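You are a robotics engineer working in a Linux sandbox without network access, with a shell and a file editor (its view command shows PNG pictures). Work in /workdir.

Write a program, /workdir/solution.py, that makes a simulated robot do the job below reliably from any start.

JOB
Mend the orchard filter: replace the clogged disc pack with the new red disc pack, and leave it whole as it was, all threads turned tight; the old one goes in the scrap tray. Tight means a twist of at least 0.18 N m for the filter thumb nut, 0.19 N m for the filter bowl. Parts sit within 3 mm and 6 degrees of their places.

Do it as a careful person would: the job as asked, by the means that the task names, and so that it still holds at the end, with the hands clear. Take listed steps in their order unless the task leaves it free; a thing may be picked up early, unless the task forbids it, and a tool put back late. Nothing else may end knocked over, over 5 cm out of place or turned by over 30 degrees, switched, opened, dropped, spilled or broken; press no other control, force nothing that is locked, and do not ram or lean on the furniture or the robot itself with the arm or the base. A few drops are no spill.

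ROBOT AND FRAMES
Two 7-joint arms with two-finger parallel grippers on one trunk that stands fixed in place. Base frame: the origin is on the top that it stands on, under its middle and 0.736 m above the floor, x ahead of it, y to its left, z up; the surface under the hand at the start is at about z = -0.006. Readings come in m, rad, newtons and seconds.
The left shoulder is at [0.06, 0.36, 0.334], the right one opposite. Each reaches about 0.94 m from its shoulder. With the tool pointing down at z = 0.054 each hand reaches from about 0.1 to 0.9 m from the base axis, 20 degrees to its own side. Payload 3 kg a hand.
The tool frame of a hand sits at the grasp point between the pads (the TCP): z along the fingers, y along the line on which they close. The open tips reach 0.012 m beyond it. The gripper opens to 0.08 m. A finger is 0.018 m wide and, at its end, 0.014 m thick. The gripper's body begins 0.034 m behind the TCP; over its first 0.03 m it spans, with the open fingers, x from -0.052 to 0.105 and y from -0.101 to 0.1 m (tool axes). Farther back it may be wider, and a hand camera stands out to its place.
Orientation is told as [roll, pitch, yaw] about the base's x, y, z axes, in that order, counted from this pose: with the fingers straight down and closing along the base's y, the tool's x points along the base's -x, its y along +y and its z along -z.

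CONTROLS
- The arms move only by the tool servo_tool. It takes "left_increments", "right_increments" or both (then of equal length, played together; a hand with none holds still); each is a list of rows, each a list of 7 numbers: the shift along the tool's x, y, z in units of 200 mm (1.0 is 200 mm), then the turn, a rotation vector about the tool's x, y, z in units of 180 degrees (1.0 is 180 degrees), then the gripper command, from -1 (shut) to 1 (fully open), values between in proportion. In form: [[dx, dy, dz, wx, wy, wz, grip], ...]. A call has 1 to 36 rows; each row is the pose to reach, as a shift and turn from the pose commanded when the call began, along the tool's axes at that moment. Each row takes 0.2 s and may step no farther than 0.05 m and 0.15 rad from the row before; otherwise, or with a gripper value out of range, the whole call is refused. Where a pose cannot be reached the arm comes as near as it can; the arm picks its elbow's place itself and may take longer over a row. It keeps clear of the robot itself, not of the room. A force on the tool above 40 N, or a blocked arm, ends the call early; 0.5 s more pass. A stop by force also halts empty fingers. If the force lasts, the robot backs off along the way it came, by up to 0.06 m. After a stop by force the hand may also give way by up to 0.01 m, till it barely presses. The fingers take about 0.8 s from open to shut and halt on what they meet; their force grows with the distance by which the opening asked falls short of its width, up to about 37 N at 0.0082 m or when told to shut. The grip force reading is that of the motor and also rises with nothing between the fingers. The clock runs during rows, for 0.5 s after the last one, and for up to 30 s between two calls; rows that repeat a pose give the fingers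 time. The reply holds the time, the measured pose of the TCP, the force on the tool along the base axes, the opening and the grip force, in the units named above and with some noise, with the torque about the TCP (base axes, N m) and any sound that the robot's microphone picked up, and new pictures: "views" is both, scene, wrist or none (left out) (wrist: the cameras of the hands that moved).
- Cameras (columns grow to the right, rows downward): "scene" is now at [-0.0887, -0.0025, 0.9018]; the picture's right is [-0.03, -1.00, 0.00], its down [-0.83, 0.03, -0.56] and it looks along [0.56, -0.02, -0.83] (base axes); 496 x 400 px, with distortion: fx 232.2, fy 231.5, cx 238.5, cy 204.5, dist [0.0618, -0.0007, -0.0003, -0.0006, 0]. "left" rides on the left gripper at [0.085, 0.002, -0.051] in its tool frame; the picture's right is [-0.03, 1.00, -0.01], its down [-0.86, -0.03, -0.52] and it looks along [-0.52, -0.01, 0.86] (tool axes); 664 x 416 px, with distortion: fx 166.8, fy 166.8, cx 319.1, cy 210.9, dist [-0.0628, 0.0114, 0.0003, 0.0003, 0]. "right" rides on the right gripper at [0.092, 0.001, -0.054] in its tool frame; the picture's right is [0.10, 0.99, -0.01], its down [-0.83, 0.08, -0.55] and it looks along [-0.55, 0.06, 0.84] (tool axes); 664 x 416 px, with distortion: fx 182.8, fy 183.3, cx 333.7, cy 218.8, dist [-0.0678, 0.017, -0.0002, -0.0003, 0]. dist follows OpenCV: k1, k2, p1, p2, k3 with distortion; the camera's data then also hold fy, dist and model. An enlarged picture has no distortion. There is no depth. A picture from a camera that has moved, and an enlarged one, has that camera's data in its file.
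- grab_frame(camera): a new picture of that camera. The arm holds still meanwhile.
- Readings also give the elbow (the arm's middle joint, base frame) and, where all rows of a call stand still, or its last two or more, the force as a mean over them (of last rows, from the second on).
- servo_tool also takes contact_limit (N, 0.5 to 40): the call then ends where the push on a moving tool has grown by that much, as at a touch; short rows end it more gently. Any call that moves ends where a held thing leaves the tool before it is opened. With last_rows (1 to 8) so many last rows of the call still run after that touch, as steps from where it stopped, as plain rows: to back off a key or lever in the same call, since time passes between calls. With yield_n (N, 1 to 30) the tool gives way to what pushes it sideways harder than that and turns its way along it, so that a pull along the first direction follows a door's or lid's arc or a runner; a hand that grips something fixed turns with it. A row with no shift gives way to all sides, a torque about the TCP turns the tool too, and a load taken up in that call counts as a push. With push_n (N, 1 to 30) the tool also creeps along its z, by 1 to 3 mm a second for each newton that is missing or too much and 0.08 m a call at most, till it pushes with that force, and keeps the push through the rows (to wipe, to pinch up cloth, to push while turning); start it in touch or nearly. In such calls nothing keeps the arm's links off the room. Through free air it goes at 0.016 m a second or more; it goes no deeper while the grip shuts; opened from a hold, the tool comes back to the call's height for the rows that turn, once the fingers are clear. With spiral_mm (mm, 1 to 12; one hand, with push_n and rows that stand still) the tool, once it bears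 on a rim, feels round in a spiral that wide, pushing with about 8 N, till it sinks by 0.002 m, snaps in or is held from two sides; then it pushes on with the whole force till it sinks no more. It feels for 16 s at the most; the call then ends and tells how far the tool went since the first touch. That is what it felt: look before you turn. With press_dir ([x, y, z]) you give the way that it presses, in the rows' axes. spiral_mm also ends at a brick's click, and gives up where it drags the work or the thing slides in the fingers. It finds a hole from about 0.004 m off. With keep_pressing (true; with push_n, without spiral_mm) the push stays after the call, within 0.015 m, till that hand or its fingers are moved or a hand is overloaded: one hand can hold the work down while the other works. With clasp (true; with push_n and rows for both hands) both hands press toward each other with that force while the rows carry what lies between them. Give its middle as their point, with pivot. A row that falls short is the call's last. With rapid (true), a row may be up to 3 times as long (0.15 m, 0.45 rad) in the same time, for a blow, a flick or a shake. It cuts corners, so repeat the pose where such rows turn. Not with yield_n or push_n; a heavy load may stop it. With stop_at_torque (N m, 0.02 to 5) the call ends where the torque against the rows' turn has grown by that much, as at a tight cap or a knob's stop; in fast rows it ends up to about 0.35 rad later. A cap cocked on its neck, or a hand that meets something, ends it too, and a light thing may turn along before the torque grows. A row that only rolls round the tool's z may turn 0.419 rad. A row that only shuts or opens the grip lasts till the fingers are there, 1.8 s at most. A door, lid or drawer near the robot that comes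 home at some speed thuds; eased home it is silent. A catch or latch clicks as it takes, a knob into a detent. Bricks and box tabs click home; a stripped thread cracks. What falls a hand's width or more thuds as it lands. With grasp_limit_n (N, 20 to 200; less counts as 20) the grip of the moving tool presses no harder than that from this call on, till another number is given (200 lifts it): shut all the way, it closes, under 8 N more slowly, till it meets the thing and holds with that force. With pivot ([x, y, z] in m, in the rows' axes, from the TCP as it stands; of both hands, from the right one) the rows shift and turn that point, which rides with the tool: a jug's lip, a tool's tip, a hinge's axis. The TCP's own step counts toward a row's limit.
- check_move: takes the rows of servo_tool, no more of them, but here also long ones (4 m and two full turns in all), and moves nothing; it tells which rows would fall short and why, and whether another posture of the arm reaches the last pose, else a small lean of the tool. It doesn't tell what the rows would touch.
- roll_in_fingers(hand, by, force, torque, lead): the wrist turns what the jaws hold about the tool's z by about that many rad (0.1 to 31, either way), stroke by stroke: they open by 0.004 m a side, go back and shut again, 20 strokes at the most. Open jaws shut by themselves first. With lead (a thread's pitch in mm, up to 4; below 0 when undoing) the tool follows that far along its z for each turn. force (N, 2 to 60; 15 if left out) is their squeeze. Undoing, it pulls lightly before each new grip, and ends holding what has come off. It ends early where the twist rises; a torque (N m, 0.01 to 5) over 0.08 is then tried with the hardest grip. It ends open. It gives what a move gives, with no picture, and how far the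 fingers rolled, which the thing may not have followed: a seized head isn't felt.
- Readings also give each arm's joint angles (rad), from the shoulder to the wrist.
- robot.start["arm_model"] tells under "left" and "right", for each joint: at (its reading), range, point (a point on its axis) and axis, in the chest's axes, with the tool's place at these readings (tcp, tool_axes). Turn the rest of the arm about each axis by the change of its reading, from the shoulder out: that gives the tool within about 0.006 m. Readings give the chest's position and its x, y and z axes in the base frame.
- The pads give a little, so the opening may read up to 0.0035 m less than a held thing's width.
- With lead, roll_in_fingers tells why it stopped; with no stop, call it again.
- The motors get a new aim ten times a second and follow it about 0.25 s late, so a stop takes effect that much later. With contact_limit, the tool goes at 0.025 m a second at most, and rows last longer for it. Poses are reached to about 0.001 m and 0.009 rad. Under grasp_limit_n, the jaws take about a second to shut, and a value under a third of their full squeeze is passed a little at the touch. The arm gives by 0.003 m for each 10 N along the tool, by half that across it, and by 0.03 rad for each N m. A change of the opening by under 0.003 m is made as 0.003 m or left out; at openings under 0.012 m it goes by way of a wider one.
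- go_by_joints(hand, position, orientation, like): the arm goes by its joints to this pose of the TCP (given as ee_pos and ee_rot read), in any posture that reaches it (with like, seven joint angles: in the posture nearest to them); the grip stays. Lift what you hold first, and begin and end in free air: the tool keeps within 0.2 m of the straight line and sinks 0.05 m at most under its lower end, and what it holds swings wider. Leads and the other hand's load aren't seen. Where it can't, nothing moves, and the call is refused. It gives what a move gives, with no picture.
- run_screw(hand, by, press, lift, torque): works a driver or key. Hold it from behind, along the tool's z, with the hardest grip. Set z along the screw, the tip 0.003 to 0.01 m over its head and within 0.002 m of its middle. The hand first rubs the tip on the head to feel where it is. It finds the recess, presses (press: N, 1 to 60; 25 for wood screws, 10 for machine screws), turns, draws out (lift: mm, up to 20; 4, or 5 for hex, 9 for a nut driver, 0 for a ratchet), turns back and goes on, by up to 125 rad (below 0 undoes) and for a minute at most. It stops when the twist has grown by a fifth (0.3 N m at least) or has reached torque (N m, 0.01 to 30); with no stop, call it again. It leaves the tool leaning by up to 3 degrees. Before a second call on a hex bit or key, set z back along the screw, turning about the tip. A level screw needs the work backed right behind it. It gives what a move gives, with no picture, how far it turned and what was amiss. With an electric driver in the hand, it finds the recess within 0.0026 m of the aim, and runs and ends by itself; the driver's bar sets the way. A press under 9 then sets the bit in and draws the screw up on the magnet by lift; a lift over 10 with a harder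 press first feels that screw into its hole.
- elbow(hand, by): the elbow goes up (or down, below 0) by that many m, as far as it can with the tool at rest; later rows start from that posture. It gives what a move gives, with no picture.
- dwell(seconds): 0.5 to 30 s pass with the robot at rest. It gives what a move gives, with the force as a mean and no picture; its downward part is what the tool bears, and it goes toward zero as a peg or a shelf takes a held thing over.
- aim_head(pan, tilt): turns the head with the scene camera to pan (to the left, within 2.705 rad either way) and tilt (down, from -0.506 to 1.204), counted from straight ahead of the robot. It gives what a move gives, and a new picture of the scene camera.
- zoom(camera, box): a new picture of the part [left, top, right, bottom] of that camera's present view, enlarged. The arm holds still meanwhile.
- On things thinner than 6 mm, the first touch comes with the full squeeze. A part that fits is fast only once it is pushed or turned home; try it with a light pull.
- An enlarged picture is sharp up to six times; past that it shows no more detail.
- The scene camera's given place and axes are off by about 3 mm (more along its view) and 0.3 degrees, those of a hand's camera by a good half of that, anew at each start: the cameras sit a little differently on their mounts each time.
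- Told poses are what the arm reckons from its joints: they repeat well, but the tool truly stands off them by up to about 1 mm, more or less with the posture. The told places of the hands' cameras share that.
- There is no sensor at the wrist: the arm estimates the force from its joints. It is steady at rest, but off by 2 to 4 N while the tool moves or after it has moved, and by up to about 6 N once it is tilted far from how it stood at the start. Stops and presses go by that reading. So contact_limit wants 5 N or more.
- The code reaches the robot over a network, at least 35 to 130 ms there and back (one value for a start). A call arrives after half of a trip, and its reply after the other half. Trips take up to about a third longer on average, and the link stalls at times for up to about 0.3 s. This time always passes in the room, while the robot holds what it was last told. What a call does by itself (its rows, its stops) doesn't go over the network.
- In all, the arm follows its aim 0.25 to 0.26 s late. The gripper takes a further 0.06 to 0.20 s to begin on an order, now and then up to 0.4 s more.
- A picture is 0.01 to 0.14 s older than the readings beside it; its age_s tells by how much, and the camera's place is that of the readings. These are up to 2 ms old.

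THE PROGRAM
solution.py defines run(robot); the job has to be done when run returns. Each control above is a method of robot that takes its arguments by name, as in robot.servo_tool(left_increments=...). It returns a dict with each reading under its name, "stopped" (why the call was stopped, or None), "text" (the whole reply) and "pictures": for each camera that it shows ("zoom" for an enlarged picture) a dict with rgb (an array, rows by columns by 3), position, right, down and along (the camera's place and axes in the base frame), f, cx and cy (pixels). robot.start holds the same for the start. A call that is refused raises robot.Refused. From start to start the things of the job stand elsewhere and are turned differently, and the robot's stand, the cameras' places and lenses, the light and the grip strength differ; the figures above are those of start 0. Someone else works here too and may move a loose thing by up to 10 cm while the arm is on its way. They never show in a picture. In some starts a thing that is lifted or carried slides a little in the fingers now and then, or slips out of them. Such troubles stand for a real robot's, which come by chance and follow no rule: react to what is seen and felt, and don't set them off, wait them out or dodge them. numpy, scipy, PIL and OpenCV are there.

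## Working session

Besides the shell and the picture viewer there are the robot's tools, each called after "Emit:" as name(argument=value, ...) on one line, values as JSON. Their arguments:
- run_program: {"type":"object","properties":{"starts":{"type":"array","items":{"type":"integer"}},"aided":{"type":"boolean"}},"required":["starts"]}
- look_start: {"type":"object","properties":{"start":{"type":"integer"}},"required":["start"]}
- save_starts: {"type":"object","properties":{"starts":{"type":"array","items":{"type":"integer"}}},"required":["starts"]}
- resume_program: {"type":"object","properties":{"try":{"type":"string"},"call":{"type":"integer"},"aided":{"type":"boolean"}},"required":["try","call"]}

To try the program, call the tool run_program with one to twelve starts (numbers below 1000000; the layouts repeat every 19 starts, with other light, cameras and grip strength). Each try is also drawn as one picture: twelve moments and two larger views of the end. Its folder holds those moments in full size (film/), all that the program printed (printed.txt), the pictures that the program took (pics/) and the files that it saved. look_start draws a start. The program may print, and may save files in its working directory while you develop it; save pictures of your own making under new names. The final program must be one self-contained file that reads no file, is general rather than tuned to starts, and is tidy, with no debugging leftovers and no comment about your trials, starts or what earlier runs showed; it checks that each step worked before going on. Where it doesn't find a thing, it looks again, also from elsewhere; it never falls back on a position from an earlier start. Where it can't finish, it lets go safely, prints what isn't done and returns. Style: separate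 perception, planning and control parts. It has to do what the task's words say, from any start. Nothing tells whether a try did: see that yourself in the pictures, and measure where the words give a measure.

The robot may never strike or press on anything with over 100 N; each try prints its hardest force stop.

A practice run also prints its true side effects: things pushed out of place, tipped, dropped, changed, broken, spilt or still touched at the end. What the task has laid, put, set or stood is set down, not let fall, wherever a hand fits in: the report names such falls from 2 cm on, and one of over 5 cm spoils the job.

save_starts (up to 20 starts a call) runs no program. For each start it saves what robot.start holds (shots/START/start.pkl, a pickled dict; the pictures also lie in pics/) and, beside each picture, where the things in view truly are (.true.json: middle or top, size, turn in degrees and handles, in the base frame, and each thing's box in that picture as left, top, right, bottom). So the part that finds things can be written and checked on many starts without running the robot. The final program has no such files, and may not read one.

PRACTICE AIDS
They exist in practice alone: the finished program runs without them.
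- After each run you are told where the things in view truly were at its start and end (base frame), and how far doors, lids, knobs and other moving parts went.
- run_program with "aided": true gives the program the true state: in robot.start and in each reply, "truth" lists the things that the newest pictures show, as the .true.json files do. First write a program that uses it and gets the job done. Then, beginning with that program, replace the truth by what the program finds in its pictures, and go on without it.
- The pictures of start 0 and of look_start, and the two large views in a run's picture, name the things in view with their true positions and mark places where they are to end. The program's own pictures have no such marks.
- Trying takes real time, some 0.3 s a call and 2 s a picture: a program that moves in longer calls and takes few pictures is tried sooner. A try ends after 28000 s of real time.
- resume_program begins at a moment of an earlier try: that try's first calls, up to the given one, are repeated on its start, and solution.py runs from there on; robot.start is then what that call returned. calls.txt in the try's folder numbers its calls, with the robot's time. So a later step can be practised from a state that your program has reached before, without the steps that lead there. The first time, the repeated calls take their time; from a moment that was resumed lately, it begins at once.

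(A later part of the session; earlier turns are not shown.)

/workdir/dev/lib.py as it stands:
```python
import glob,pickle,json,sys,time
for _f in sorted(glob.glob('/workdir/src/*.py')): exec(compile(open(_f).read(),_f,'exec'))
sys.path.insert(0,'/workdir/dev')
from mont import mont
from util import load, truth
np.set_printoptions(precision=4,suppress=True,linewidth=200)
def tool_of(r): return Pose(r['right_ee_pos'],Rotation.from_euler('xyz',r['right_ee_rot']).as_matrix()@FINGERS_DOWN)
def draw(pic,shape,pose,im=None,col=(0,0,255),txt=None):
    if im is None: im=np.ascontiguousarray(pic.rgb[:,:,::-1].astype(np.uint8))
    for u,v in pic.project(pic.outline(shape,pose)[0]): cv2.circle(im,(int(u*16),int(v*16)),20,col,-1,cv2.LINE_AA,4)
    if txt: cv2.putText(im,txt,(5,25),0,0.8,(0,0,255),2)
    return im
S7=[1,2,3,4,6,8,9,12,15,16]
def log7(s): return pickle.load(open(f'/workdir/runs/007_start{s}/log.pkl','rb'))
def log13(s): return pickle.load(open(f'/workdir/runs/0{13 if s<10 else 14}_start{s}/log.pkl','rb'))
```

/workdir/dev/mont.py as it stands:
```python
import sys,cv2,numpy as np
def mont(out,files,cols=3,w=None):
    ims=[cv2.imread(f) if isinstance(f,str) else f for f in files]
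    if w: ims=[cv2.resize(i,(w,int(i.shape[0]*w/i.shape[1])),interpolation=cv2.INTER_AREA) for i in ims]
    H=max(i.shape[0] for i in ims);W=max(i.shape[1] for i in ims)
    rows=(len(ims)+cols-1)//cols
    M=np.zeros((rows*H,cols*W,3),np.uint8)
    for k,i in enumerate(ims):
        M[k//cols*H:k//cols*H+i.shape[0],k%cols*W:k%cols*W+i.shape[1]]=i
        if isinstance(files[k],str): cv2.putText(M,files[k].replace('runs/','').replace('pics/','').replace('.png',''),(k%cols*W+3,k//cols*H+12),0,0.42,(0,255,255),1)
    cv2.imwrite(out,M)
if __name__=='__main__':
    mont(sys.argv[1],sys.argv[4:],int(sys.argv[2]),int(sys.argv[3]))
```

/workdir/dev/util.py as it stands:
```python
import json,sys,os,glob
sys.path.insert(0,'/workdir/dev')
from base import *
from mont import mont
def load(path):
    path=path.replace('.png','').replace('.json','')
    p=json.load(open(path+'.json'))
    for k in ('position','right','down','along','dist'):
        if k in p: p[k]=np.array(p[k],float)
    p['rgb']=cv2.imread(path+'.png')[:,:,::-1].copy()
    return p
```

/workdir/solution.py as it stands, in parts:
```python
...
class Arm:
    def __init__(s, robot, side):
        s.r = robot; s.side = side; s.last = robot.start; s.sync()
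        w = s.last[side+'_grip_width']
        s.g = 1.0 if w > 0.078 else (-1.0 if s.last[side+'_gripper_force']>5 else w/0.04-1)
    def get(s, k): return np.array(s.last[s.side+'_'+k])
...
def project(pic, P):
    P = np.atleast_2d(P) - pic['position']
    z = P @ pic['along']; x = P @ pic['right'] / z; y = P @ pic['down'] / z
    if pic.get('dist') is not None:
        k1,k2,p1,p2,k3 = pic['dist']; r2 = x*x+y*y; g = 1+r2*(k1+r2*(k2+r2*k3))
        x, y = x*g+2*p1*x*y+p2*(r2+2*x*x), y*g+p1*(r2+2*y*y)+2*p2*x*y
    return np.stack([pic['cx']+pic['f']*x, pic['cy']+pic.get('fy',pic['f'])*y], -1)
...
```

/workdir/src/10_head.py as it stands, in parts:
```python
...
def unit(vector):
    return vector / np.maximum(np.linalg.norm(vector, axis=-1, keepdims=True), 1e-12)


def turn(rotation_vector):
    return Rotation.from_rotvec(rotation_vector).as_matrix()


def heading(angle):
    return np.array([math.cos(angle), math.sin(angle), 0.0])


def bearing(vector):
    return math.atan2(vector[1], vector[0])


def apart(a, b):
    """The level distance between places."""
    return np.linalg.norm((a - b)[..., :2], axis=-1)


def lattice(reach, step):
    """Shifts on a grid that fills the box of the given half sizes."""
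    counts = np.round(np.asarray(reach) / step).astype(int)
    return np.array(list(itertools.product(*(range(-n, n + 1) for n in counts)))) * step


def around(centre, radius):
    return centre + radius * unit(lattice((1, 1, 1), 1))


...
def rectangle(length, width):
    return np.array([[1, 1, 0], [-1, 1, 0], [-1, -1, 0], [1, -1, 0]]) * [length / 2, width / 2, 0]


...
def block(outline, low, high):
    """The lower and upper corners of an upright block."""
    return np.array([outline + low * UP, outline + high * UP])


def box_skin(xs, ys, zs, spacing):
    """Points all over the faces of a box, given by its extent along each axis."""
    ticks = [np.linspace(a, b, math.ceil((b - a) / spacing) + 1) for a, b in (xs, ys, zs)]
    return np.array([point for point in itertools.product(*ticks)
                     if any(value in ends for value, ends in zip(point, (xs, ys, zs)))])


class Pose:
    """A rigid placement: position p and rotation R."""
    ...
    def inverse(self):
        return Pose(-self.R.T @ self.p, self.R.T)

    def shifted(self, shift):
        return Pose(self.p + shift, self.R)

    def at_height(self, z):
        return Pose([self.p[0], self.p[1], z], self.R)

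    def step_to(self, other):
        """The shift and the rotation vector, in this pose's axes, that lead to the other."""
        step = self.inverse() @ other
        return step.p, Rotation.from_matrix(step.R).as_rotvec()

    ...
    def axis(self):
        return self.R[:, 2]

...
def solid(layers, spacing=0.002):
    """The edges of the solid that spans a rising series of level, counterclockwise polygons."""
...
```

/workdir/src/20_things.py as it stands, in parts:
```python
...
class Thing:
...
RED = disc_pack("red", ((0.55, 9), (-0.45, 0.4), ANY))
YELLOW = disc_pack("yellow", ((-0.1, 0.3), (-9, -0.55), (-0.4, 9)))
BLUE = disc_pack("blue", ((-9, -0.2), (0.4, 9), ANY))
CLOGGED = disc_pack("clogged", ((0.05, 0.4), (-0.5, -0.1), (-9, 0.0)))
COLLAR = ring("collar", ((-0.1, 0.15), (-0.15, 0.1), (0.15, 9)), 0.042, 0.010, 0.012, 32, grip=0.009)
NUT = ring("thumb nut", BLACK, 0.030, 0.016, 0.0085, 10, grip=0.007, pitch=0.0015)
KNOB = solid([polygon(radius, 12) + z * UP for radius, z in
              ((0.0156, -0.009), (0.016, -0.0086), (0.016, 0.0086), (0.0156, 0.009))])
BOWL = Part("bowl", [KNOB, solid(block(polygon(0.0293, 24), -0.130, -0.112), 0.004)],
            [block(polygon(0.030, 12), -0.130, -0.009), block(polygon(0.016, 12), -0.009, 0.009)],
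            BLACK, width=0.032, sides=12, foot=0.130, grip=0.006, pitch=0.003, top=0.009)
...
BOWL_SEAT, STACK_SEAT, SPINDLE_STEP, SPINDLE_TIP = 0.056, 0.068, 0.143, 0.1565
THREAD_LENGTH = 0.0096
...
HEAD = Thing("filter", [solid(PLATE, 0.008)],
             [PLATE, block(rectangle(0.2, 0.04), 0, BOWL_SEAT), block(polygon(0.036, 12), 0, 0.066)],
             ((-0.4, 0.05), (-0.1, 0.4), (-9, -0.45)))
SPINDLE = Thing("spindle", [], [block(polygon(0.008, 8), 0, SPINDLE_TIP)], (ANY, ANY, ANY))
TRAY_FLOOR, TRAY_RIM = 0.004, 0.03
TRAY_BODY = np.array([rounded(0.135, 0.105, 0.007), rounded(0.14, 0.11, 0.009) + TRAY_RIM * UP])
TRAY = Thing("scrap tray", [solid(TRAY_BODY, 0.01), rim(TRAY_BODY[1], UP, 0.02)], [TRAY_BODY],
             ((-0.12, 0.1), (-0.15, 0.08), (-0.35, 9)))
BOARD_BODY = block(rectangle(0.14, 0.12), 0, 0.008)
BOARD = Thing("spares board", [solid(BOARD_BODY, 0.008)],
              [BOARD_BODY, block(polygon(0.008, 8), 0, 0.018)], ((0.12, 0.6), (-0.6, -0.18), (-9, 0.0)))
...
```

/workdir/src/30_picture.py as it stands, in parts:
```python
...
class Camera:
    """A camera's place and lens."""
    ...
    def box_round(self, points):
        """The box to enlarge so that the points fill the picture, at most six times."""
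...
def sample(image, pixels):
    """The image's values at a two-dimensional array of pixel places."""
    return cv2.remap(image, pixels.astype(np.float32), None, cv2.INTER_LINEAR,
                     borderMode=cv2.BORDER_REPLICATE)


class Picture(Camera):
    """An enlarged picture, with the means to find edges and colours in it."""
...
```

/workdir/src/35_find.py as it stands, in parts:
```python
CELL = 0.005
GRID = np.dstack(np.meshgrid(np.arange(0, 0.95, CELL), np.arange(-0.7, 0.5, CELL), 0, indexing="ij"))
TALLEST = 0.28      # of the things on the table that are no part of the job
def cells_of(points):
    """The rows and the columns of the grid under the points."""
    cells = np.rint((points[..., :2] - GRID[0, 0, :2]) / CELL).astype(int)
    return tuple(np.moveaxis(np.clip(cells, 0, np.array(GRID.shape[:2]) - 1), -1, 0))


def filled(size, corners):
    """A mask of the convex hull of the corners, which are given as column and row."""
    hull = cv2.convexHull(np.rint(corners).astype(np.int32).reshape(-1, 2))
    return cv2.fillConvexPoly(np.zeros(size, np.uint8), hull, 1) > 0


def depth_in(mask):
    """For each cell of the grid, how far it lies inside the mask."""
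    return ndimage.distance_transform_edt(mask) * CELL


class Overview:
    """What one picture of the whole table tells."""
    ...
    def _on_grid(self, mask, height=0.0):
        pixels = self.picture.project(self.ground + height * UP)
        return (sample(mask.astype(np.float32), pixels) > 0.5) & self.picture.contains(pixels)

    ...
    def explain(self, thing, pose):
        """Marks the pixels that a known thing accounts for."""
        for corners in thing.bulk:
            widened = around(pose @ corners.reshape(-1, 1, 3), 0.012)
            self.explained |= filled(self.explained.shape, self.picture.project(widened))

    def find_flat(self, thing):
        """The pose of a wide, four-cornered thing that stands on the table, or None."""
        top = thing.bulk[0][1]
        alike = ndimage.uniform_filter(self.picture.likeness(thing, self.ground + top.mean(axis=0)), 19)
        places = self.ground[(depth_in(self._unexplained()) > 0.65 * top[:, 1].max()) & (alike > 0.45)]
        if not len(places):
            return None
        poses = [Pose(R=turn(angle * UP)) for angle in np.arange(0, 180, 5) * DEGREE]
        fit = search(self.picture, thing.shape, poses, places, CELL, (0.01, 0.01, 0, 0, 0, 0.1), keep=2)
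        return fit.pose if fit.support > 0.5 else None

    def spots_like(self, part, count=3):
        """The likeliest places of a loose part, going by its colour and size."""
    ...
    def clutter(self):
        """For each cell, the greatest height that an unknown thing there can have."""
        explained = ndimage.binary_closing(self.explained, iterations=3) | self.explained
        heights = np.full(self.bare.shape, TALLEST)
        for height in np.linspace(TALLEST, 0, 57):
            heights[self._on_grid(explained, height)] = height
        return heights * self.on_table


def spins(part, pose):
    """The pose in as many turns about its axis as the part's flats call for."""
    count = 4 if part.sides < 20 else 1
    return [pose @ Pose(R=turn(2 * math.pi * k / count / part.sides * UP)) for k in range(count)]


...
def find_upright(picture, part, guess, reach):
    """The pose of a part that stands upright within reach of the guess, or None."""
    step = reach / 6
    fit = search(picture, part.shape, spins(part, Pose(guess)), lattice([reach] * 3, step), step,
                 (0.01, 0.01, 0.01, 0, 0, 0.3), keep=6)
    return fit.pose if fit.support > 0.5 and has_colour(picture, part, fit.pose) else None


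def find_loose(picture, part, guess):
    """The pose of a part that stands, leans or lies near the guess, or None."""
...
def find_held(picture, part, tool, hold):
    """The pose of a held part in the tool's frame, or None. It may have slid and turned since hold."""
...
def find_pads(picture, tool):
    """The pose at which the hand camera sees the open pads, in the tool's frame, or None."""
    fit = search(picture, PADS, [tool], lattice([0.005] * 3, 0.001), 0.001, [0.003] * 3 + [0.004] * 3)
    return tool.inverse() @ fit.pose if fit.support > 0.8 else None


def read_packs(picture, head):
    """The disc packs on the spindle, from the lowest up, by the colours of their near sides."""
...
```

View /workdir/my/a.png

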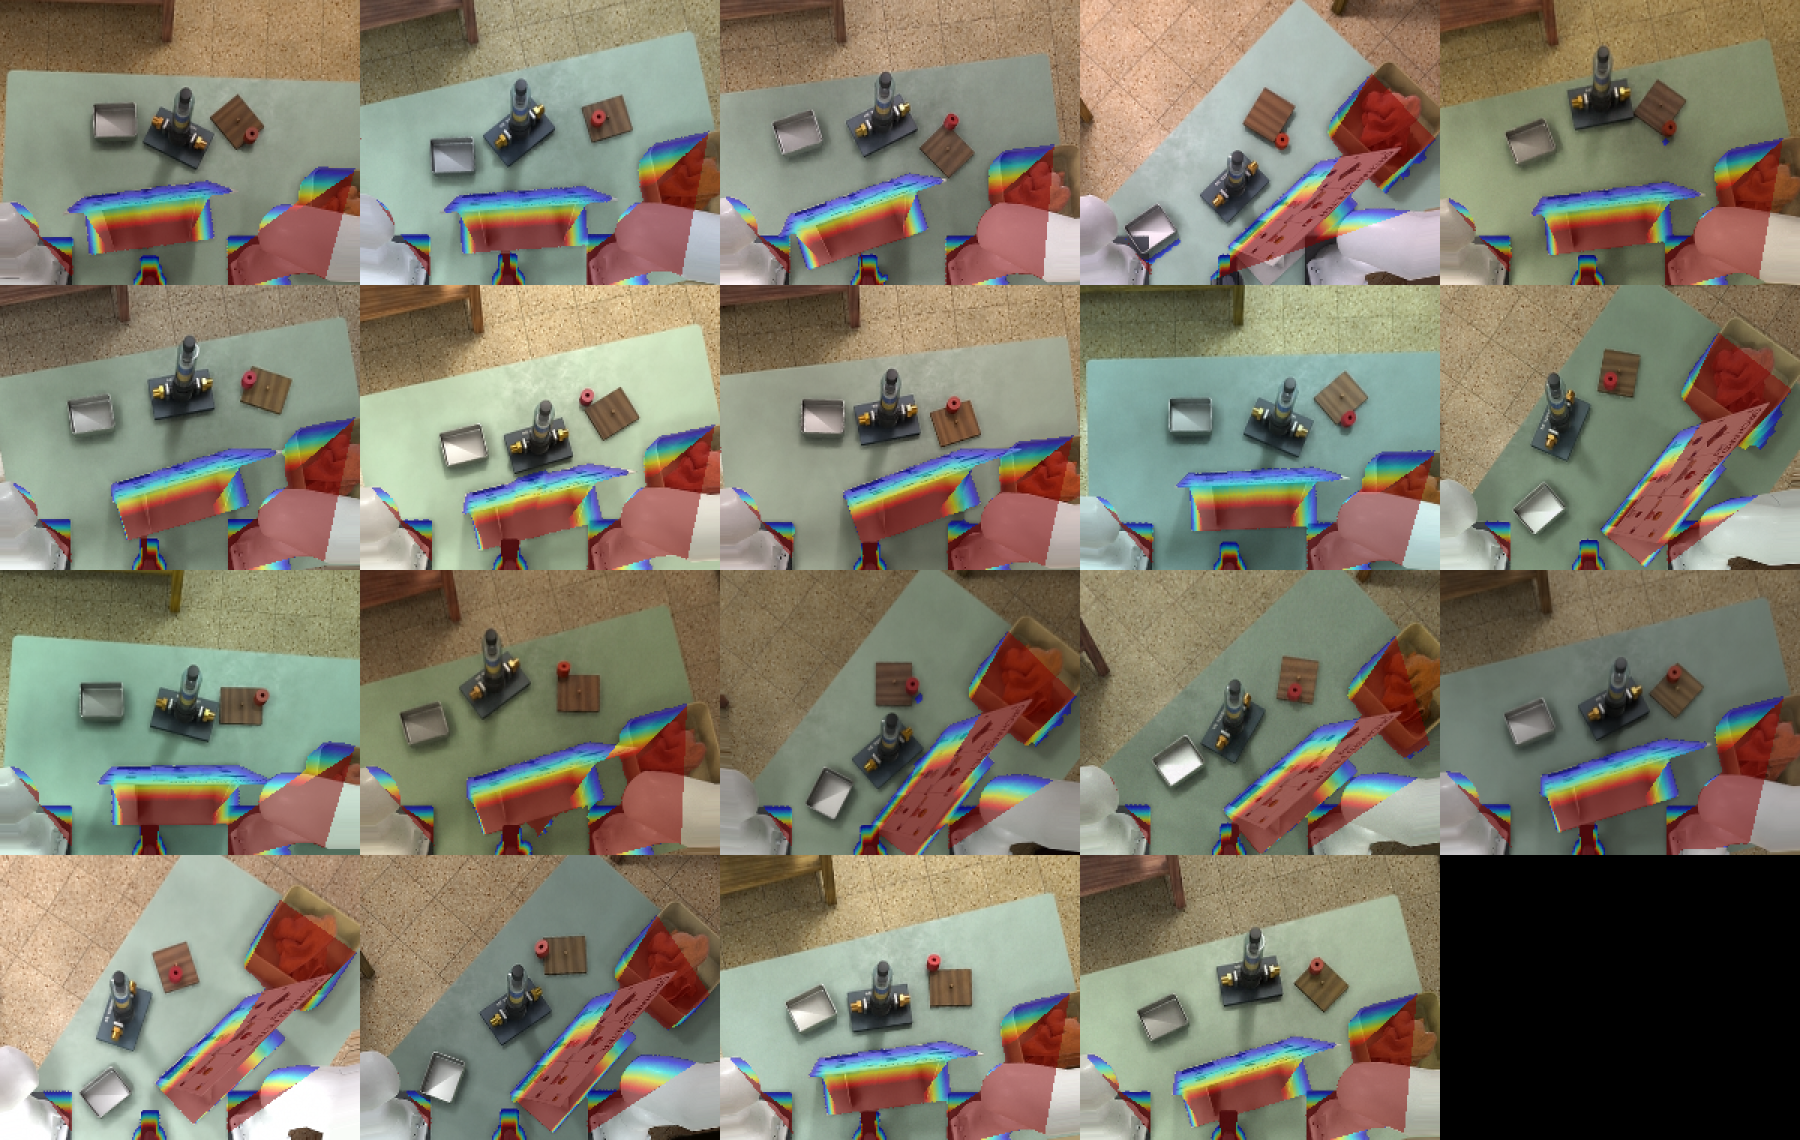

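```bash
cd /workdir && python3 - <<'E'
s=open('src/35_find.py').read()
s=s.replace('''        heights = np.full(self.bare.shape, TALLEST)
        for height in np.linspace(TALLEST, 0, 57):
            heights[self._on_grid(explained, height)] = height
        return heights * self.on_table
''','''        heights = np.zeros(self.bare.shape)
        for height in np.arange(0, TALLEST, CELL):
            heights[~self._on_grid(explained, height)] = height + CELL
        return heights * (self.on_table & ~self._on_grid(explained))
''')
s=s.replace('''keep=2)
        return fit.pose if fit.support > 0.5 else None''','''keep=2)
        return fit.pose if fit.support > 0.4 else None''')
open('src/35_find.py','w').write(s)
E
cat > src/50_plan.py <<'E'
# ==================================================================================================
# Planning
#
# The fingers always close along a level line, so a yaw and a tilt tell how the tool is turned.
# A positive tilt raises the hand camera and swings the palm away from over the fingertips.
# ==================================================================================================

FINGERS_DOWN = np.diag([-1.0, 1.0, -1.0])
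SHOULDER = np.array([0.06, -0.36, 0.334])
SIDE_TILT = 42 * DEGREE         # lets the spindle pass between the palm and the camera
VIEW_TILT = 30 * DEGREE         # makes the hand camera look straight down
WRIST_RANGE = (-3.45, 1.9)      # of the last joint, short of its stops
WIDE_OPEN = 0.08
PLAY = 0.016                    # by which the fingers open wider than a part
MARGINS = (0.005, 0.015, 0.03, 0.045)
YAWS = np.arange(0, 360, 15) * DEGREE

HAND = np.vstack([box_skin(*extent, 0.025) for extent in (
    ((-0.022, 0.022), (-0.102, 0.102), (-0.10, -0.033)),
    ((-0.055, -0.02), (-0.04, 0.04), (-0.08, -0.042)),
    ((0.02, 0.118), (-0.025, 0.025), (-0.095, -0.046)),
    ((-0.048, 0.048), (-0.048, 0.048), (-0.27, -0.11)))])


def tool_pose(place, yaw, tilt):
    return Pose(place, turn(yaw * UP) @ turn(tilt * Y) @ FINGERS_DOWN)


def yaw_of(tool):
    """The tool's yaw, counted so that the wrist can turn from any yaw straight to any other."""
    middle = bearing(tool.p - SHOULDER) - np.mean(WRIST_RANGE)
    return middle + math.remainder(bearing(tool.R[:, 1]) - math.pi / 2 - middle, 2 * math.pi)


def tilt_of(tool):
    return math.atan2(tool.R[2, 0], -tool.R[2, 2])


def tilt_in(hold):
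    """The tool's tilt at which a part that is held so stands upright."""
    return math.atan2(hold.axis[0], -hold.axis[2])


def glide(start, end, step=0.04):
    """Poses that lead from start to end, close enough together to be the rows of a move."""
    first, last = (np.array([*tool.p, yaw_of(tool), tilt_of(tool)]) for tool in (start, end))
    change = last - first
    count = math.ceil(max(np.linalg.norm(change[:3]) / step, np.linalg.norm(change[3:]) / 0.125, 0.1))
    return [tool_pose(v[:3], *v[3:]) for v in np.linspace(first, last, count + 1)[1:]]


def fingers(opening):
    """Points over both fingers, in the tool's frame."""
    finger = np.vstack([box_skin((-0.009, 0.009), (0, 0.014), (-0.008, 0.012), 0.02),
                        box_skin((-0.011, 0.011), (0.008, 0.027), (-0.033, -0.015), 0.025)])
    return np.vstack([(finger + opening / 2 * Y) * [1, side, 1] for side in (-1, 1)])


def corners_of(thing, pose):
    return pose @ np.vstack([corners.reshape(-1, 3) for corners in thing.bulk])


def arm_at(tools):
    """For each tool pose roughly: points over the wrist and forearm, and how awkward it is (0 to 1)."""
    p, R = np.array([tool.p for tool in tools]), np.array([tool.R for tool in tools])
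    along = R[:, :, 2]
    flange = p - 0.207 * along
    elbow = SHOULDER + 0.35 * (flange - SHOULDER) * [1, 1, 0] + 0.25 * UP
    hinge = unit(np.cross(along, elbow - flange))
    inward = np.cross(hinge, along)
    wrist = flange + 0.088 * inward
    forearm = unit(elbow - wrist)
    centres = np.stack([wrist + 0.06 * hinge, wrist - 0.06 * hinge, wrist + 0.1 * forearm + 0.04 * hinge,
                        wrist + 0.1 * forearm - 0.04 * hinge, wrist + 0.2 * forearm], axis=1)
    roll = np.arctan2(np.sum(R[:, :, 0] * hinge, axis=1), np.sum(R[:, :, 0] * inward, axis=1))
    roll = (roll - np.mean(WRIST_RANGE) + math.pi) % (2 * math.pi) - math.pi
    bend = np.arccos(-np.sum(forearm * along, axis=1))
    strains = [np.abs(roll) / 2.5, np.abs(np.linalg.norm(wrist - SHOULDER, axis=1) - 0.48) / 0.21,
               np.abs(bend - 1.3) / 1.1]
    return around(centres[:, :, None], 0.065).reshape(len(tools), -1, 3), np.max(strains, axis=0)


class Bench:
    """Where everything stands, and what room that leaves the arm."""

    def __init__(self):
        self.places = {}        # the pose of each thing that is known and not on the spindle
        self.stack = [CLOGGED, YELLOW, BLUE, COLLAR, NUT, BOWL]
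        self.clutter = np.zeros(GRID.shape[:2])
        self.on_table = np.zeros(GRID.shape[:2], bool)

    @property
    def table(self):
        return self.places[HEAD].p[2] if HEAD in self.places else 0.0

    def seat_height(self, part):
        """How high over the table the part stands in the filter: in the stack, or else on top of it."""
        below = itertools.takewhile(lambda other: other is not part, self.stack)
        return BOWL_SEAT if part is BOWL else STACK_SEAT + sum(other.foot + other.top for other in below)

    def seat(self, part):
        return Pose(self.places[HEAD].p + (self.seat_height(part) + part.foot) * UP)

    def tilt_for(self, part):
        """The tilt that the hand needs to hold the part at its seat."""
        over_tcp = SPINDLE_TIP - (self.seat_height(part) + part.foot + part.grip)
        return SIDE_TILT if over_tcp > 0.028 else 0.0

    def everything(self):
        return {**self.places, SPINDLE: self.places[HEAD], **{part: self.seat(part) for part in self.stack}}

    def relief(self, without=(), margin=0.0):
        """For each cell, the height of the highest thing within the margin."""
        heights = (self.table + self.clutter).astype(np.float32)
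        for thing, pose in self.everything().items():
            for corners in [] if thing in without else thing.bulk:
                covered = filled(heights.shape, np.dstack(cells_of(pose @ corners)[::-1]))
                heights[covered] = np.maximum(heights[covered], (pose @ corners)[..., 2].max())
        width = 2 * round(margin / CELL) + 1
        return cv2.dilate(heights, cv2.getStructuringElement(cv2.MORPH_ELLIPSE, (width, width)))

    def gaps(self, tools, extra, without, margins):
        """For each margin and tool pose, the least height of the arm over what is under it."""
        body = np.vstack([HAND, extra])
        points = np.concatenate([[tool @ body for tool in tools], arm_at(tools)[0]], axis=1)
        cells = cells_of(points)
        return np.array([np.min(points[..., 2] - self.relief(without, margin)[cells], axis=1)
                         for margin in margins])

    def ranked(self, tools, opening, without=(), costs=0.0):
        """Those of the tool poses that the arm has room for, the best first."""
        room = np.sum(self.gaps(tools, fingers(opening), without, MARGINS) > 0, axis=0)
        strain = arm_at(tools)[1]
        costs = costs + 2 * strain ** 3 + 6 * 0.4 ** room
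        return [tools[k] for k in np.argsort(costs) if room[k] and strain[k] < 1]

    def route(self, start, end, extra, without=()):
        """Poses that lead up from start, over everything between and down to end."""
        low = max(start.p[2], end.p[2])
        across = glide(start.at_height(low), end.at_height(low), 0.02)
        high = low + max(0.0, 0.025 - self.gaps(across, extra, without, [0.025]).min())
        stops = [start, start.at_height(high), end.at_height(high), end]
        return [tool for a, b in zip(stops, stops[1:]) for tool in glide(a, b)]

    def grips(self, part, pose, tilt):
        """Tool poses for taking the part, such that it stands upright at that tilt of the tool."""
        if pose.lean < 5 * DEGREE:
            pose, ways = Pose(pose.p), [(yaw, tilt) for yaw in YAWS]
        else:
            lean, way = math.acos(pose.axis[2]), bearing(pose.axis)
            ways = [(way, tilt + lean), (way + math.pi, tilt - lean)]
        place = pose @ (part.grip * UP)
        place[2] = max(place[2], self.table + 0.014 + 0.006 * math.sin(abs(tilt)))
        without = [SPINDLE, *self.stack] if part in self.stack else [part]
        return self.ranked([tool_pose(place, *way) for way in ways], part.width + PLAY, without)

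    def views(self, place, extra):
        """Tool poses from which the hand camera looks down on the place."""
        tools = [tool_pose(place + 0.1 * UP + 0.05 * heading(yaw), yaw, VIEW_TILT) for yaw in YAWS]
        lifts = np.maximum(0, 0.03 - self.gaps(tools, extra, (), [0.03])[0])
        return self.ranked([tool.shifted(lift * UP) for tool, lift in zip(tools, lifts)], WIDE_OPEN,
                           costs=10 * lifts)

    def fittings(self, part, hold):
        """Tool poses that hold the part at its seat in the filter."""
        foot = self.seat(part).p - part.foot * UP
        return self.ranked([setting(part, hold, yaw, tilt_in(hold)).shifted(foot) for yaw in YAWS],
                           part.width + PLAY, [SPINDLE, *self.stack])

    def parkings(self, part, hold):
        """Tool poses that stand the part on a free spot of the table, out of the way of the work."""
        free = depth_in(self.relief() < self.table + 0.001)
        edge = depth_in(self.on_table)
        costs = 3 * apart(GRID, self.places[HEAD].p) + 15 * np.maximum(0, 0.09 - edge)
        for thing, pose in self.places.items():
            if thing is not BOARD:
                berth = 0.27 if BOWL in (part, thing) else 0.1
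                costs += 20 * np.maximum(0, berth - apart(GRID, pose.p))
        girth = apart(corners_of(part, Pose()), 0).max()
        costs = np.where((free > girth + 0.022) & (edge > girth + 0.025), costs, np.inf)[::4, ::4].ravel()
        best = [k for k in np.argsort(costs)[:120] if np.isfinite(costs[k])]
        return self._settings(part, hold, GRID[::4, ::4].reshape(-1, 3)[best] + self.table * UP, costs[best])

    def scrappings(self, part, hold):
        """Tool poses that set the part down in the tray."""
        offsets = lattice((2, 1, 0), 1) * [0.014, 0.012, 0]
        return self._settings(part, hold, self.places[TRAY] @ (offsets + TRAY_FLOOR * UP),
                              40 * apart(offsets, 0))

    def _settings(self, part, hold, spots, costs):
        """Tool poses that set the part on the spots: flat if there is room, else on its rim."""
        tools = []
        for slant in (0,) if part is BOWL else (0, 8, 16, 24):
            tilt = tilt_in(hold) - math.copysign(slant * DEGREE, tilt_in(hold))
            ways = [setting(part, hold, yaw, tilt) for yaw in YAWS[::2]]
            tools += self.ranked([way.shifted(spot) for spot in spots for way in ways],
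                                 part.width + PLAY, costs=np.repeat(costs, len(ways)))
            if len(tools) > 100:
                break
        return tools


def setting(part, hold, yaw, tilt):
    """The tool pose that puts the held part over the origin, with its lowest point at height 0."""
    tool = tool_pose(np.zeros(3), yaw, tilt)
    foot = tool @ hold @ (-part.foot * UP)
    return tool.shifted(-np.array([*foot[:2], corners_of(part, tool @ hold)[:, 2].min()]))


def squared_up(tool, part, pose):
    """The tool pose, turned so far that the fingers meet two flats of the upright part."""
    flat = 2 * math.pi / part.sides
    off = math.remainder(bearing(pose.R[:, 0]) + flat / 2 - bearing(tool.R[:, 1]), flat)
    return Pose(tool.p, turn(off * UP) @ tool.R)


E
python3 - <<'E'
s=open('/workdir/src/20_things.py').read()
s=s.replace('''TRAY = Thing("scrap tray", [solid(TRAY_BODY, 0.01), rim(TRAY_BODY[1], UP, 0.02)], [TRAY_BODY],
             ((-0.12''','''TRAY_WALLS = [np.roll(block(rectangle(0.137, 0.107), 0, TRAY_RIM), k, axis=1)[:, :2] for k in range(4)]
TRAY = Thing("scrap tray", [solid(TRAY_BODY, 0.01), rim(TRAY_BODY[1], UP, 0.02)],
             [block(rectangle(0.14, 0.11), 0, TRAY_FLOOR), *TRAY_WALLS],
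             ((-0.12''')
open('/workdir/src/20_things.py','w').write(s)
E
cat > src/70_control.py <<'E'
# ==================================================================================================
# Control
# ==================================================================================================

TOUCH = 6           # N, at which a careful move ends
TIGHT = 0.35        # N m, well over what the threads ask for, since the torque is only estimated
HOVER = 0.05
ATTEMPTS = 5
ASIDE = tool_pose([0.40, -0.60, 0.42], 0, 0)
IDLE = tool_pose([0.06, 0.72, 0.45], math.pi / 2, 0)


class Trouble(Exception):
    """A step has not worked out."""


class Arm:
    """Moves one arm and keeps its latest readings."""

    def __init__(self, robot, side):
        self.robot, self.side = robot, side
        self.reply = robot.start
        self.aim = self.pose        # the pose last commanded
        self.opening = WIDE_OPEN    # the opening last commanded

    def reading(self, name):
        return self.reply[f"{self.side}_{name}"]

    @property
    def pose(self):
        turned = Rotation.from_euler("xyz", self.reading("ee_rot")).as_matrix()
        return Pose(self.reading("ee_pos"), turned @ FINGERS_DOWN)

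    @property
    def wrist(self):
        return self.reading("joint angles")[6]

    def _rows(self, steps):
        grip = 2 * self.opening / WIDE_OPEN - 1
        rows = [[*shift / 0.2, *rotation / math.pi, grip] for shift, rotation in steps]
        return {f"{self.side}_increments": np.array(rows).tolist()}

    def _play(self, steps, **options):
        """Plays steps from the aim, and tells whether they all ran."""
        self.reply = self.robot.servo_tool(**self._rows(steps), **options)
        shift, rotation = steps[-1]
        self.aim = self.aim @ Pose(shift, turn(rotation))
        missed = np.linalg.norm(self.aim.step_to(self.pose), axis=1) > (0.008, 0.04)
        if self.reply["stopped"] or missed.any():
            self.aim = self.pose
            return False
        return True

    def follow(self, path, **options):
        """Moves through the poses, and tells whether it got to the end."""
        return all(self._play([self.aim.step_to(tool) for tool in path[k:k + 22]], **options)
                   for k in range(0, len(path), 22))

    def can_follow(self, path):
        stride = math.ceil(len(path) / 36)
        rows = self._rows(self.aim.step_to(tool) for tool in path[::-stride][::-1])
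        return f"{self.side} hand would fall short" not in self.robot.check_move(**rows)

    def move(self, tool, step=0.02):
        if not self.follow(glide(self.aim, tool, step)):
            raise Trouble("the arm was held up")

    def rise(self, height):
        self.move(self.aim.shifted(height * UP))

    def feel_to(self, z, limit=TOUCH):
        """Moves straight up or down to that height, and tells whether a touch ended it sooner."""
        goal = self.aim.at_height(z)
        near = goal.shifted(np.clip(self.aim.p[2] - z, 0, 0.01) * UP)
        path = glide(self.aim, near, 0.005) + glide(near, goal, 0.002)
        return not self.follow(path, contact_limit=limit)

    def centre(self, place, point=(0, 0, 0)):
        """Works off the arm's slack until a point in the tool's frame is right over the place."""
        for gain in (1.0, 0.6, 0.5, 0.5):
            error = (place - self.pose @ point) * [1, 1, 0]
            if np.linalg.norm(error) < 0.00035:
                break
            self.move(self.aim.shifted(gain * error))

    def roll(self, angle, pitch=0.0, **options):
        """Turns about the tool's z, following a thread, and tells whether it got to the end."""
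        angles = np.linspace(0, angle, math.ceil(abs(angle) / 0.4 + 0.01) + 1)[1:]
        return self._play([(a * pitch / (2 * math.pi) * UP, a * UP) for a in angles], **options)

    def tighten(self, pitch):
        """Turns what is between the fingers on, and tells whether it took the full torque."""
        self.reply = self.robot.roll_in_fingers(hand=self.side, by=2.5, torque=TIGHT, lead=1000 * pitch)
        self.aim, self.opening = self.pose, self.reading("grip_width")
        return "torque asked for" in (self.reply["stopped"] or "")

    def open_to(self, opening):
        self.opening = opening
        self.rest()

    def rest(self):
        self._play([(0 * UP, 0 * UP)])

    def holds(self, part):
        return self.opening == 0 and abs(self.reading("grip_width") - part.width + 0.001) < 0.004


class Eyes:
    """Takes enlarged pictures and makes up for the cameras' being off their told places."""

    def __init__(self, robot, arm):
        self.robot, self.arm = robot, arm
        self.scene_camera = Camera(robot.start["pictures"]["scene"])
        self.hand_camera = Camera(robot.start["pictures"][arm.side])
        self.hand_camera.pose = arm.pose.inverse() @ self.hand_camera.pose
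        self.mount = self.hand_camera.pose      # where the hand camera truly sits on the tool
        self.scene_error = np.zeros(3)

    def from_head(self, points):
        reply = self.robot.zoom(camera="scene", box=self.scene_camera.box_round(points))
        picture = Picture(reply["pictures"]["zoom"])
        picture.pose = picture.pose.shifted(-self.scene_error)
        return picture

    def from_hand(self, points):
        self.arm.rest()
        box = self.hand_camera.box_round(self.arm.pose.inverse() @ points)
        picture = Picture(self.robot.zoom(camera=self.arm.side, box=box)["pictures"]["zoom"])
        picture.pose = self.arm.pose @ self.mount
        return picture

    def calibrate(self):
        """Finds out where the hand camera sits by a look at the open fingers."""
        picture = self.from_hand(self.arm.pose @ block(rectangle(0.02, 0.115), -0.01, 0.012))
        pads = find_pads(picture, self.arm.pose)
        if pads is not None:
            self.mount = pads.inverse() @ self.mount
        return pads is not None


E
cat > src/80_job.py <<'E'
class Job:
    """The steps of the repair. Each checks its outcome and raises Trouble where that is wrong."""

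    def __init__(self, robot):
        self.robot = robot
        self.arm = Arm(robot, "right")
        self.eyes = Eyes(robot, self.arm)
        self.bench = Bench()
        self.load = None        # the part in the fingers
        self.hold = None        # its pose in the tool's frame

    def steps(self):
        """The whole job, as a series of: what is to be done, how, and with which part."""
        yield "find the filter", self.get_ready
        taken_off = []
        while CLOGGED in self.bench.stack:
            part = self.bench.stack[-1]
            if part is CLOGGED:
                yield "put the clogged pack in the tray", lambda: self.remove(part, self.scrap)
            else:
                yield f"take the {part.name} off", lambda: self.remove(part, self.park)
                taken_off.append(part)
        for part in (RED, *reversed(taken_off)):
            yield f"fit the {part.name}", lambda: self.install(part)

    def persist(self, step):
        """Does the step, trying anew after a trouble."""
        for left in reversed(range(ATTEMPTS)):
            try:
                return step()
            except (Trouble, self.robot.Refused) as trouble:
                if not left:
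                    raise
                print(f"Trying again: {trouble}.")
                if self.load and not self.arm.holds(self.load):
                    self.load = None
                if not self.load:
                    self.let_go()

    # ---- getting about ----

    def burden(self):
        """Points over the fingers and what they hold, in the tool's frame."""
        if self.load:
            return np.vstack([fingers(self.load.width), corners_of(self.load, self.hold)])
        return fingers(self.arm.opening)

    def approach(self, tools, lift=0.0):
        """Goes to that height over the first of the tool poses that the arm reaches; returns the pose."""
        tried = []
        for tool in tools:
            if len(tried) < 40 and not any(similar(tool, other) for other in tried):
                tried.append(tool)
                path = self.bench.route(self.arm.aim, tool.shifted(lift * UP), self.burden())
                if self.arm.can_follow(path + glide(path[-1], tool)):
                    if not self.arm.follow(path):
                        raise Trouble(self.arm.reply["stopped"] or "the arm fell short")
                    return tool
        raise Trouble("the arm has no room to get there")

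    def grasp(self, part, pose, tool):
        """Comes down on the part from over it and shuts the fingers."""
        self.arm.move(tool.at_height(self.arm.aim.p[2]))
        if self.arm.feel_to(tool.p[2], 1.5 * TOUCH) and self.arm.pose.p[2] > tool.p[2] + 0.002:
            raise Trouble(f"something is in the way of the fingers at the {part.name}")
        self.arm.centre(tool.p)
        hold = self.arm.pose.inverse() @ pose
        self.shut_on(part)
        return Pose(hold.p * [1, 0, 1], hold.R)

    def shut_on(self, part):
        self.arm.open_to(0)
        if not self.arm.holds(part):
            raise Trouble(f"the fingers missed the {part.name}")

    def let_go(self):
        """Opens the fingers and lifts them clear."""
        if self.arm.opening == 0:
            self.arm.open_to(min(WIDE_OPEN, self.arm.reading("grip_width") + PLAY))
        self.load = None
        self.arm.rise(HOVER)

    # ---- looking ----

    def survey(self):
        """Looks over the table with the arm out of the way, and notes where things stand."""
        self.approach([ASIDE])
        overview = Overview(self.eyes.from_head(rectangle(0.83, 1.02) + [0.465, -0.09, 0]), self.bench.table)
        places = self.bench.places
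        for thing in (HEAD, BOARD, TRAY):
            pose = overview.find_flat(thing)
            if pose is not None and (thing not in places or apart(pose.p, places[thing].p) > 0.008):
                places[thing] = pose
            if thing in places:
                overview.explain(thing, places[thing])
        if HEAD not in places:
            raise Trouble("the filter is not to be seen")
        if RED not in places and RED not in self.bench.stack and self.load is not RED:
            for spot in overview.spots_like(RED, 1):
                places[RED] = Pose(spot)
        for thing, pose in self.bench.everything().items():
            overview.explain(thing, pose)
        self.bench.clutter, self.bench.on_table = overview.clutter(), overview.on_table
        return overview

    def look_at(self, part, pose, reach):
        """A picture from the hand of the part, were it within reach of that pose."""
        return self.eyes.from_hand(around(corners_of(part, pose)[:, None], reach).reshape(-1, 3))

    def see_seated(self, part, reach=0.009):
        """The pose of a part on the spindle that the hand is over."""
        seat = self.bench.seat(part)
        pose = find_upright(self.eyes.from_hand(around(seat.p, 0.024 + reach)), part, seat.p, reach)
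        if pose is None:
            self.survey()
            raise Trouble(f"the {part.name} is not to be seen on the filter")
        return pose

    def see_load(self):
        """Measures how the part sits in the fingers."""
        picture = self.look_at(self.load, self.arm.pose @ self.hold, 0.012)
        hold = find_held(picture, self.load, self.arm.pose, self.hold)
        if hold is None or not self.arm.holds(self.load):
            raise Trouble(f"the {self.load.name} does not sit well in the fingers")
        self.hold = hold

    def locate(self, part):
        """Finds a loose part: where it was last seen, or else wherever its colour shows."""
        def guesses():
            if part in self.bench.places:
                yield self.bench.places[part].p
                del self.bench.places[part]
            yield from self.survey().spots_like(part)

        for guess in guesses():
            self.approach(self.bench.views(guess, self.burden()))
            pose = find_loose(self.look_at(part, Pose(guess), 0.03), part, guess)
            if pose is not None:
                self.bench.places[part] = pose
                return pose
        raise Trouble(f"the {part.name} is not to be found")

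    # ---- the steps ----

    def get_ready(self):
        """Parks the idle arm, surveys the table and trues both cameras up at the filter."""
        idle = Arm(self.robot, "left")
        idle.rest()
        shift, rotation = idle.aim.step_to(IDLE)
        idle.follow([idle.aim @ Pose(k * shift, turn(k * rotation)) for k in np.linspace(0.04, 1, 25)])
        self.arm.open_to(WIDE_OPEN)
        self.survey()
        self.approach(self.bench.grips(BOWL, self.bench.seat(BOWL), 0), HOVER)
        if not self.eyes.calibrate():
            raise Trouble("the hand camera does not show the fingers")
        error = self.bench.seat(BOWL).p - self.see_seated(BOWL, reach=0.024).p
        self.eyes.scene_error += error * [1, 1, 0]
        self.bench.places = {HEAD: self.bench.places[HEAD].shifted(-error)}
        self.survey()

    def remove(self, part, put_away):
        if part in self.bench.stack:
            self.take_off(part)
        elif self.load is not part:
            self.pick_up(part)
        put_away(part)

    def install(self, part):
        if part in self.bench.stack:
            self.take_off(part)
        tilt = self.bench.tilt_for(part)
        for _ in range(3):
            if self.load is not part:
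                self.pick_up(part, tilt)
            if abs(tilt_in(self.hold) - tilt) < 8 * DEGREE:
                return self.put_on(part)
            self.park(part)
        raise Trouble(f"the hand gets no good hold of the {part.name}")

    def take_off(self, part):
        """Takes the topmost part off the filter and lifts it clear of the spindle."""
        self.arm.open_to(part.width + PLAY)
        seat = self.bench.seat(part)
        tool = self.approach(self.bench.grips(part, seat, self.bench.tilt_for(part)), self.clear_of(part, 0.0))
        pose = self.see_seated(part)
        if part.pitch or apart(pose.p, seat.p) > 0.003:
            self.bench.places[HEAD] = self.bench.places[HEAD].shifted((pose.p - seat.p) * [1, 1, 0])
        if part is COLLAR:
            self.bench.places[HEAD] = self.bench.places[HEAD].shifted((pose.p - seat.p) * UP)
            packs = around(self.bench.seat(self.bench.stack[1]).p, 0.05)
            self.bench.stack[:3] = read_packs(self.eyes.from_hand(packs), self.bench.places[HEAD])
        tool = Pose(pose @ (part.grip * UP), tool.R)
        self.hold = self.grasp(part, pose, squared_up(tool, part, pose) if part.pitch else tool)
        if part.pitch:
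            self.unscrew(part)
        self.load = self.bench.stack.pop()
        if self.arm.feel_to(tool.p[2] + self.clear_of(part, 0.0), 2 * TOUCH):
            raise Trouble(f"the {part.name} did not come up freely")

    def clear_of(self, part, gap):
        """The lift from its seat that leaves a part well over the spindle and the nut."""
        return max(HOVER, SPINDLE_TIP + 0.015 + gap - self.bench.seat_height(part))

    def regrip(self, part, wrist):
        """Lets go, turns the wrist by whole flats of the part as far as to that angle, and grips anew."""
        flat = 2 * math.pi / part.sides
        self.arm.open_to(part.width + 0.01)
        self.arm.roll(flat * math.trunc((wrist - self.arm.wrist) / flat))
        self.shut_on(part)

    def unscrew(self, part):
        """Turns the part back, stroke by stroke, until it follows a light pull."""
        start = self.arm.aim.p[2]
        while self.arm.aim.p[2] < start + 1.5 * THREAD_LENGTH:
            if not self.arm.roll(WRIST_RANGE[0] - self.arm.wrist, part.pitch):
                raise Trouble(f"the {part.name} does not turn")
            before = self.arm.aim
            if before.p[2] > self.bench.seat(part).p[2] + part.grip + 0.5 * THREAD_LENGTH:
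                if not self.arm.feel_to(before.p[2] + 0.007):
                    return
                self.arm.move(before)
            self.regrip(part, WRIST_RANGE[1])
        raise Trouble(f"the {part.name} does not come off")

    def screw_on(self, part):
        """Turns the part on, stroke by stroke, until it seats, and then tightens it."""
        lowest = self.arm.aim.p[2] - 1.5 * THREAD_LENGTH
        while self.arm.aim.p[2] > lowest:
            free = self.arm.roll(WRIST_RANGE[1] - self.arm.wrist, part.pitch, stop_at_torque=0.25)
            self.regrip(part, WRIST_RANGE[0] if free else np.mean(WRIST_RANGE))
            if not free:
                if self.arm.tighten(part.pitch):
                    return
                self.regrip(part, WRIST_RANGE[0])
        raise Trouble(f"the {part.name} does not get tight")

    def pick_up(self, part, tilt=0.0):
        """Picks a loose part up; with that tilt if there is room, or else as it can be had."""
        self.arm.open_to(part.width + PLAY)
        pose = self.locate(part)
        tools = [tool for choice in (tilt, 0, 62 * DEGREE) for tool in self.bench.grips(part, pose, choice)]
        tool = self.approach(tools, HOVER)
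        seen = find_loose(self.look_at(part, pose, 0.012), part, pose.p)
        if seen is None:
            raise Trouble(f"the {part.name} has been moved")
        tool = tool.shifted(seen.p - pose.p)
        self.bench.places[part] = seen
        self.hold = self.grasp(part, seen, squared_up(tool, part, seen) if part.pitch else tool)
        self.load = part
        del self.bench.places[part]
        self.arm.rise(HOVER)
        self.see_load()

    def set_down(self, part, tool):
        """Lowers the part from over that tool pose until it stands, and lets go of it."""
        if not self.arm.feel_to(tool.p[2] - 0.008) or self.arm.pose.p[2] > tool.p[2] + 0.01:
            self.arm.rise(HOVER)
            self.survey()
            raise Trouble(f"the {part.name} found no footing")
        if not self.arm.holds(part):
            raise Trouble(f"the {part.name} slipped out")
        self.bench.places[part] = self.arm.pose @ self.hold
        self.let_go()

    def park(self, part):
        self.see_load()
        self.set_down(part, self.approach(self.bench.parkings(part, self.hold), 0.04))

    def scrap(self, part):
        self.see_load()
        self.set_down(part, self.approach(self.bench.scrappings(part, self.hold), HOVER))

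    def put_on(self, part):
        """Threads the held part onto the spindle, seats it and sees that it sits right."""
        tool = self.approach(self.bench.fittings(part, self.hold), self.clear_of(part, 0.02))
        if part.pitch:
            self.arm.roll(WRIST_RANGE[0] + 0.2 - self.arm.wrist)
        self.see_load()
        seat = self.bench.seat(part)
        foot = seat.p - part.foot * UP
        tool = setting(part, self.hold, yaw_of(self.arm.aim), tilt_in(self.hold)).shifted(foot)
        self.arm.move(tool.at_height(self.arm.aim.p[2]))
        self.arm.move(tool.shifted((SPINDLE_TIP + 0.008 - self.bench.seat_height(part)) * UP), 0.008)
        self.arm.centre(foot, self.hold @ (-part.foot * UP))
        rest = tool.p[2] + (THREAD_LENGTH if part.pitch else 0)
        self.arm.feel_to(rest - 0.005)
        if self.arm.pose.p[2] > rest + 0.0025:
            raise Trouble(f"the {part.name} caught on its way down")
        self.bench.stack.append(part)
        self.load = None
        if part.pitch:
            self.screw_on(part)
        self.let_go()
        if np.linalg.norm(self.see_seated(part).p - seat.p) > 0.0025:
            raise Trouble(f"the {part.name} is not down on its seat")

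    def finish(self):
        """Puts down whatever is in the fingers and takes the hand away."""
        if self.load:
            self.park(self.load)
        self.let_go()
        self.approach([ASIDE])


def similar(a, b):
    return np.all(np.linalg.norm(a.step_to(b), axis=1) < (0.02, 0.2))


def run(robot):
    job = Job(robot)
    for what, step in job.steps():
        try:
            job.persist(step)
        except (Trouble, robot.Refused) as trouble:
            print(f"The filter is not mended: could not {what}, since {trouble}.")
            break
    else:
        print("The filter is mended, and the clogged pack is in the tray.")
    job.persist(job.finish)
E
cat > dev/hooks.py <<'E'


# ---------------- dev hooks ----------------
import pickle, time, traceback, os
np.set_printoptions(precision=1,suppress=True,linewidth=220)
_LOG=open('dev.log','w'); _N=[0]; _TR={}; _CL=[0.0]; _SUP=[]
def log(*a): print(f'[{_N[0]} {_CL[0]:.0f}]',*a,file=_LOG,flush=True)
class _Proxy:
    def __init__(s,r): s.r=r; s.start=r.start; s.Refused=r.Refused
    def __getattr__(s,n):
        f=getattr(s.r,n)
        def g(**k):
            r=f(**k); _N[0]+=1; _CL[0]=r.get('clock',_CL[0])
            if r.get('pictures'):
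                _TR.clear(); t=r.get('truth') or []
                for o in (t['things'] if isinstance(t,dict) else t): _TR[o['name']]=o
            ex=[l for l in r['text'].split('\n') if not l.startswith(('left_','right_','chest','head pan','clock','left joints','right joints','stops so far','truth')) and 'times; it has' not in l]
            if n=='check_move':
                if 'fall short' in r['text']: log('   check:',r['text'][28:150])
            elif n!='zoom' and (ex or r['stopped']):
                log('   ',n,'|'.join(ex)[:200].replace('the force on the tool changed by as much as was asked; the commanded pose now lies on the row\'s line, as far along as the tool got','TOUCH'),'z %.1f'%(1000*r['right_ee_pos'][2]),'F',np.array(r['right_wrist_force']),'Tz',r['right_torque'][2],'w',r['right_grip_width'])
            return r
        return g
_NAME={'collar':'filter collar','thumb nut':'filter thumb nut','bowl':'filter bowl'}
def _true(part):
    o=_TR.get(_NAME.get(part.name,part.name))
    if o is None: return None,None
    return np.array(o['centre']),o['tilt']
def _err(part,pose):
    c,t=_true(part)
    if c is None or pose is None: return ''
    return f'ERR {1000*(pose@((part.top-part.foot)/2*UP)-c)} lean {pose.lean/DEGREE:.1f}/{t}'
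_search=search
def search(*a,**k):
    f=_search(*a,**k); _SUP.append(round(f.support,2)); return f
def _enc(x):
    if isinstance(x,Picture): return ('pic',dict(rgb=x.rgb.astype(np.uint8),position=x.pose.p,right=x.pose.R[:,0],down=x.pose.R[:,1],along=x.pose.R[:,2],f=x.focal[0],cx=x.centre[0],cy=x.centre[1]))
    if isinstance(x,Thing): return ('thing',x.name)
    if isinstance(x,Pose): return ('pose',(x.p,x.R))
    if isinstance(x,(tuple,list)): return ('list',[_enc(y) for y in x])
    return ('raw',x)
def _wrap_find(name):
    f=globals()[name]
    def g(*a):
        _SUP.clear(); t=time.process_time(); r=f(*a); t=time.process_time()-t
        pickle.dump((name,[_enc(x) for x in a],_enc(r),dict(_TR)),open(f'f{_N[0]:03d}_{name}.pkl','wb'))
        part=next((x for x in a if isinstance(x,Thing)),None); info=''
        if r is None: info='NONE'
        elif name=='find_held': info=f'hold {1000*r.p} tilt {tilt_in(r)/DEGREE:.1f} (was {1000*a[3].p} {tilt_in(a[3])/DEGREE:.1f}) '+_err(part,a[2]@r)
        elif name=='find_pads': info=1000*r.p
        elif name=='read_packs': info=[p.name for p in r]
        elif name=='find_spindle': info=f'off {1000*(r-a[1])}'+(f" ERR {1000*(r-_TR['filter head']['centre'])[:2]}" if 'filter head' in _TR else '')
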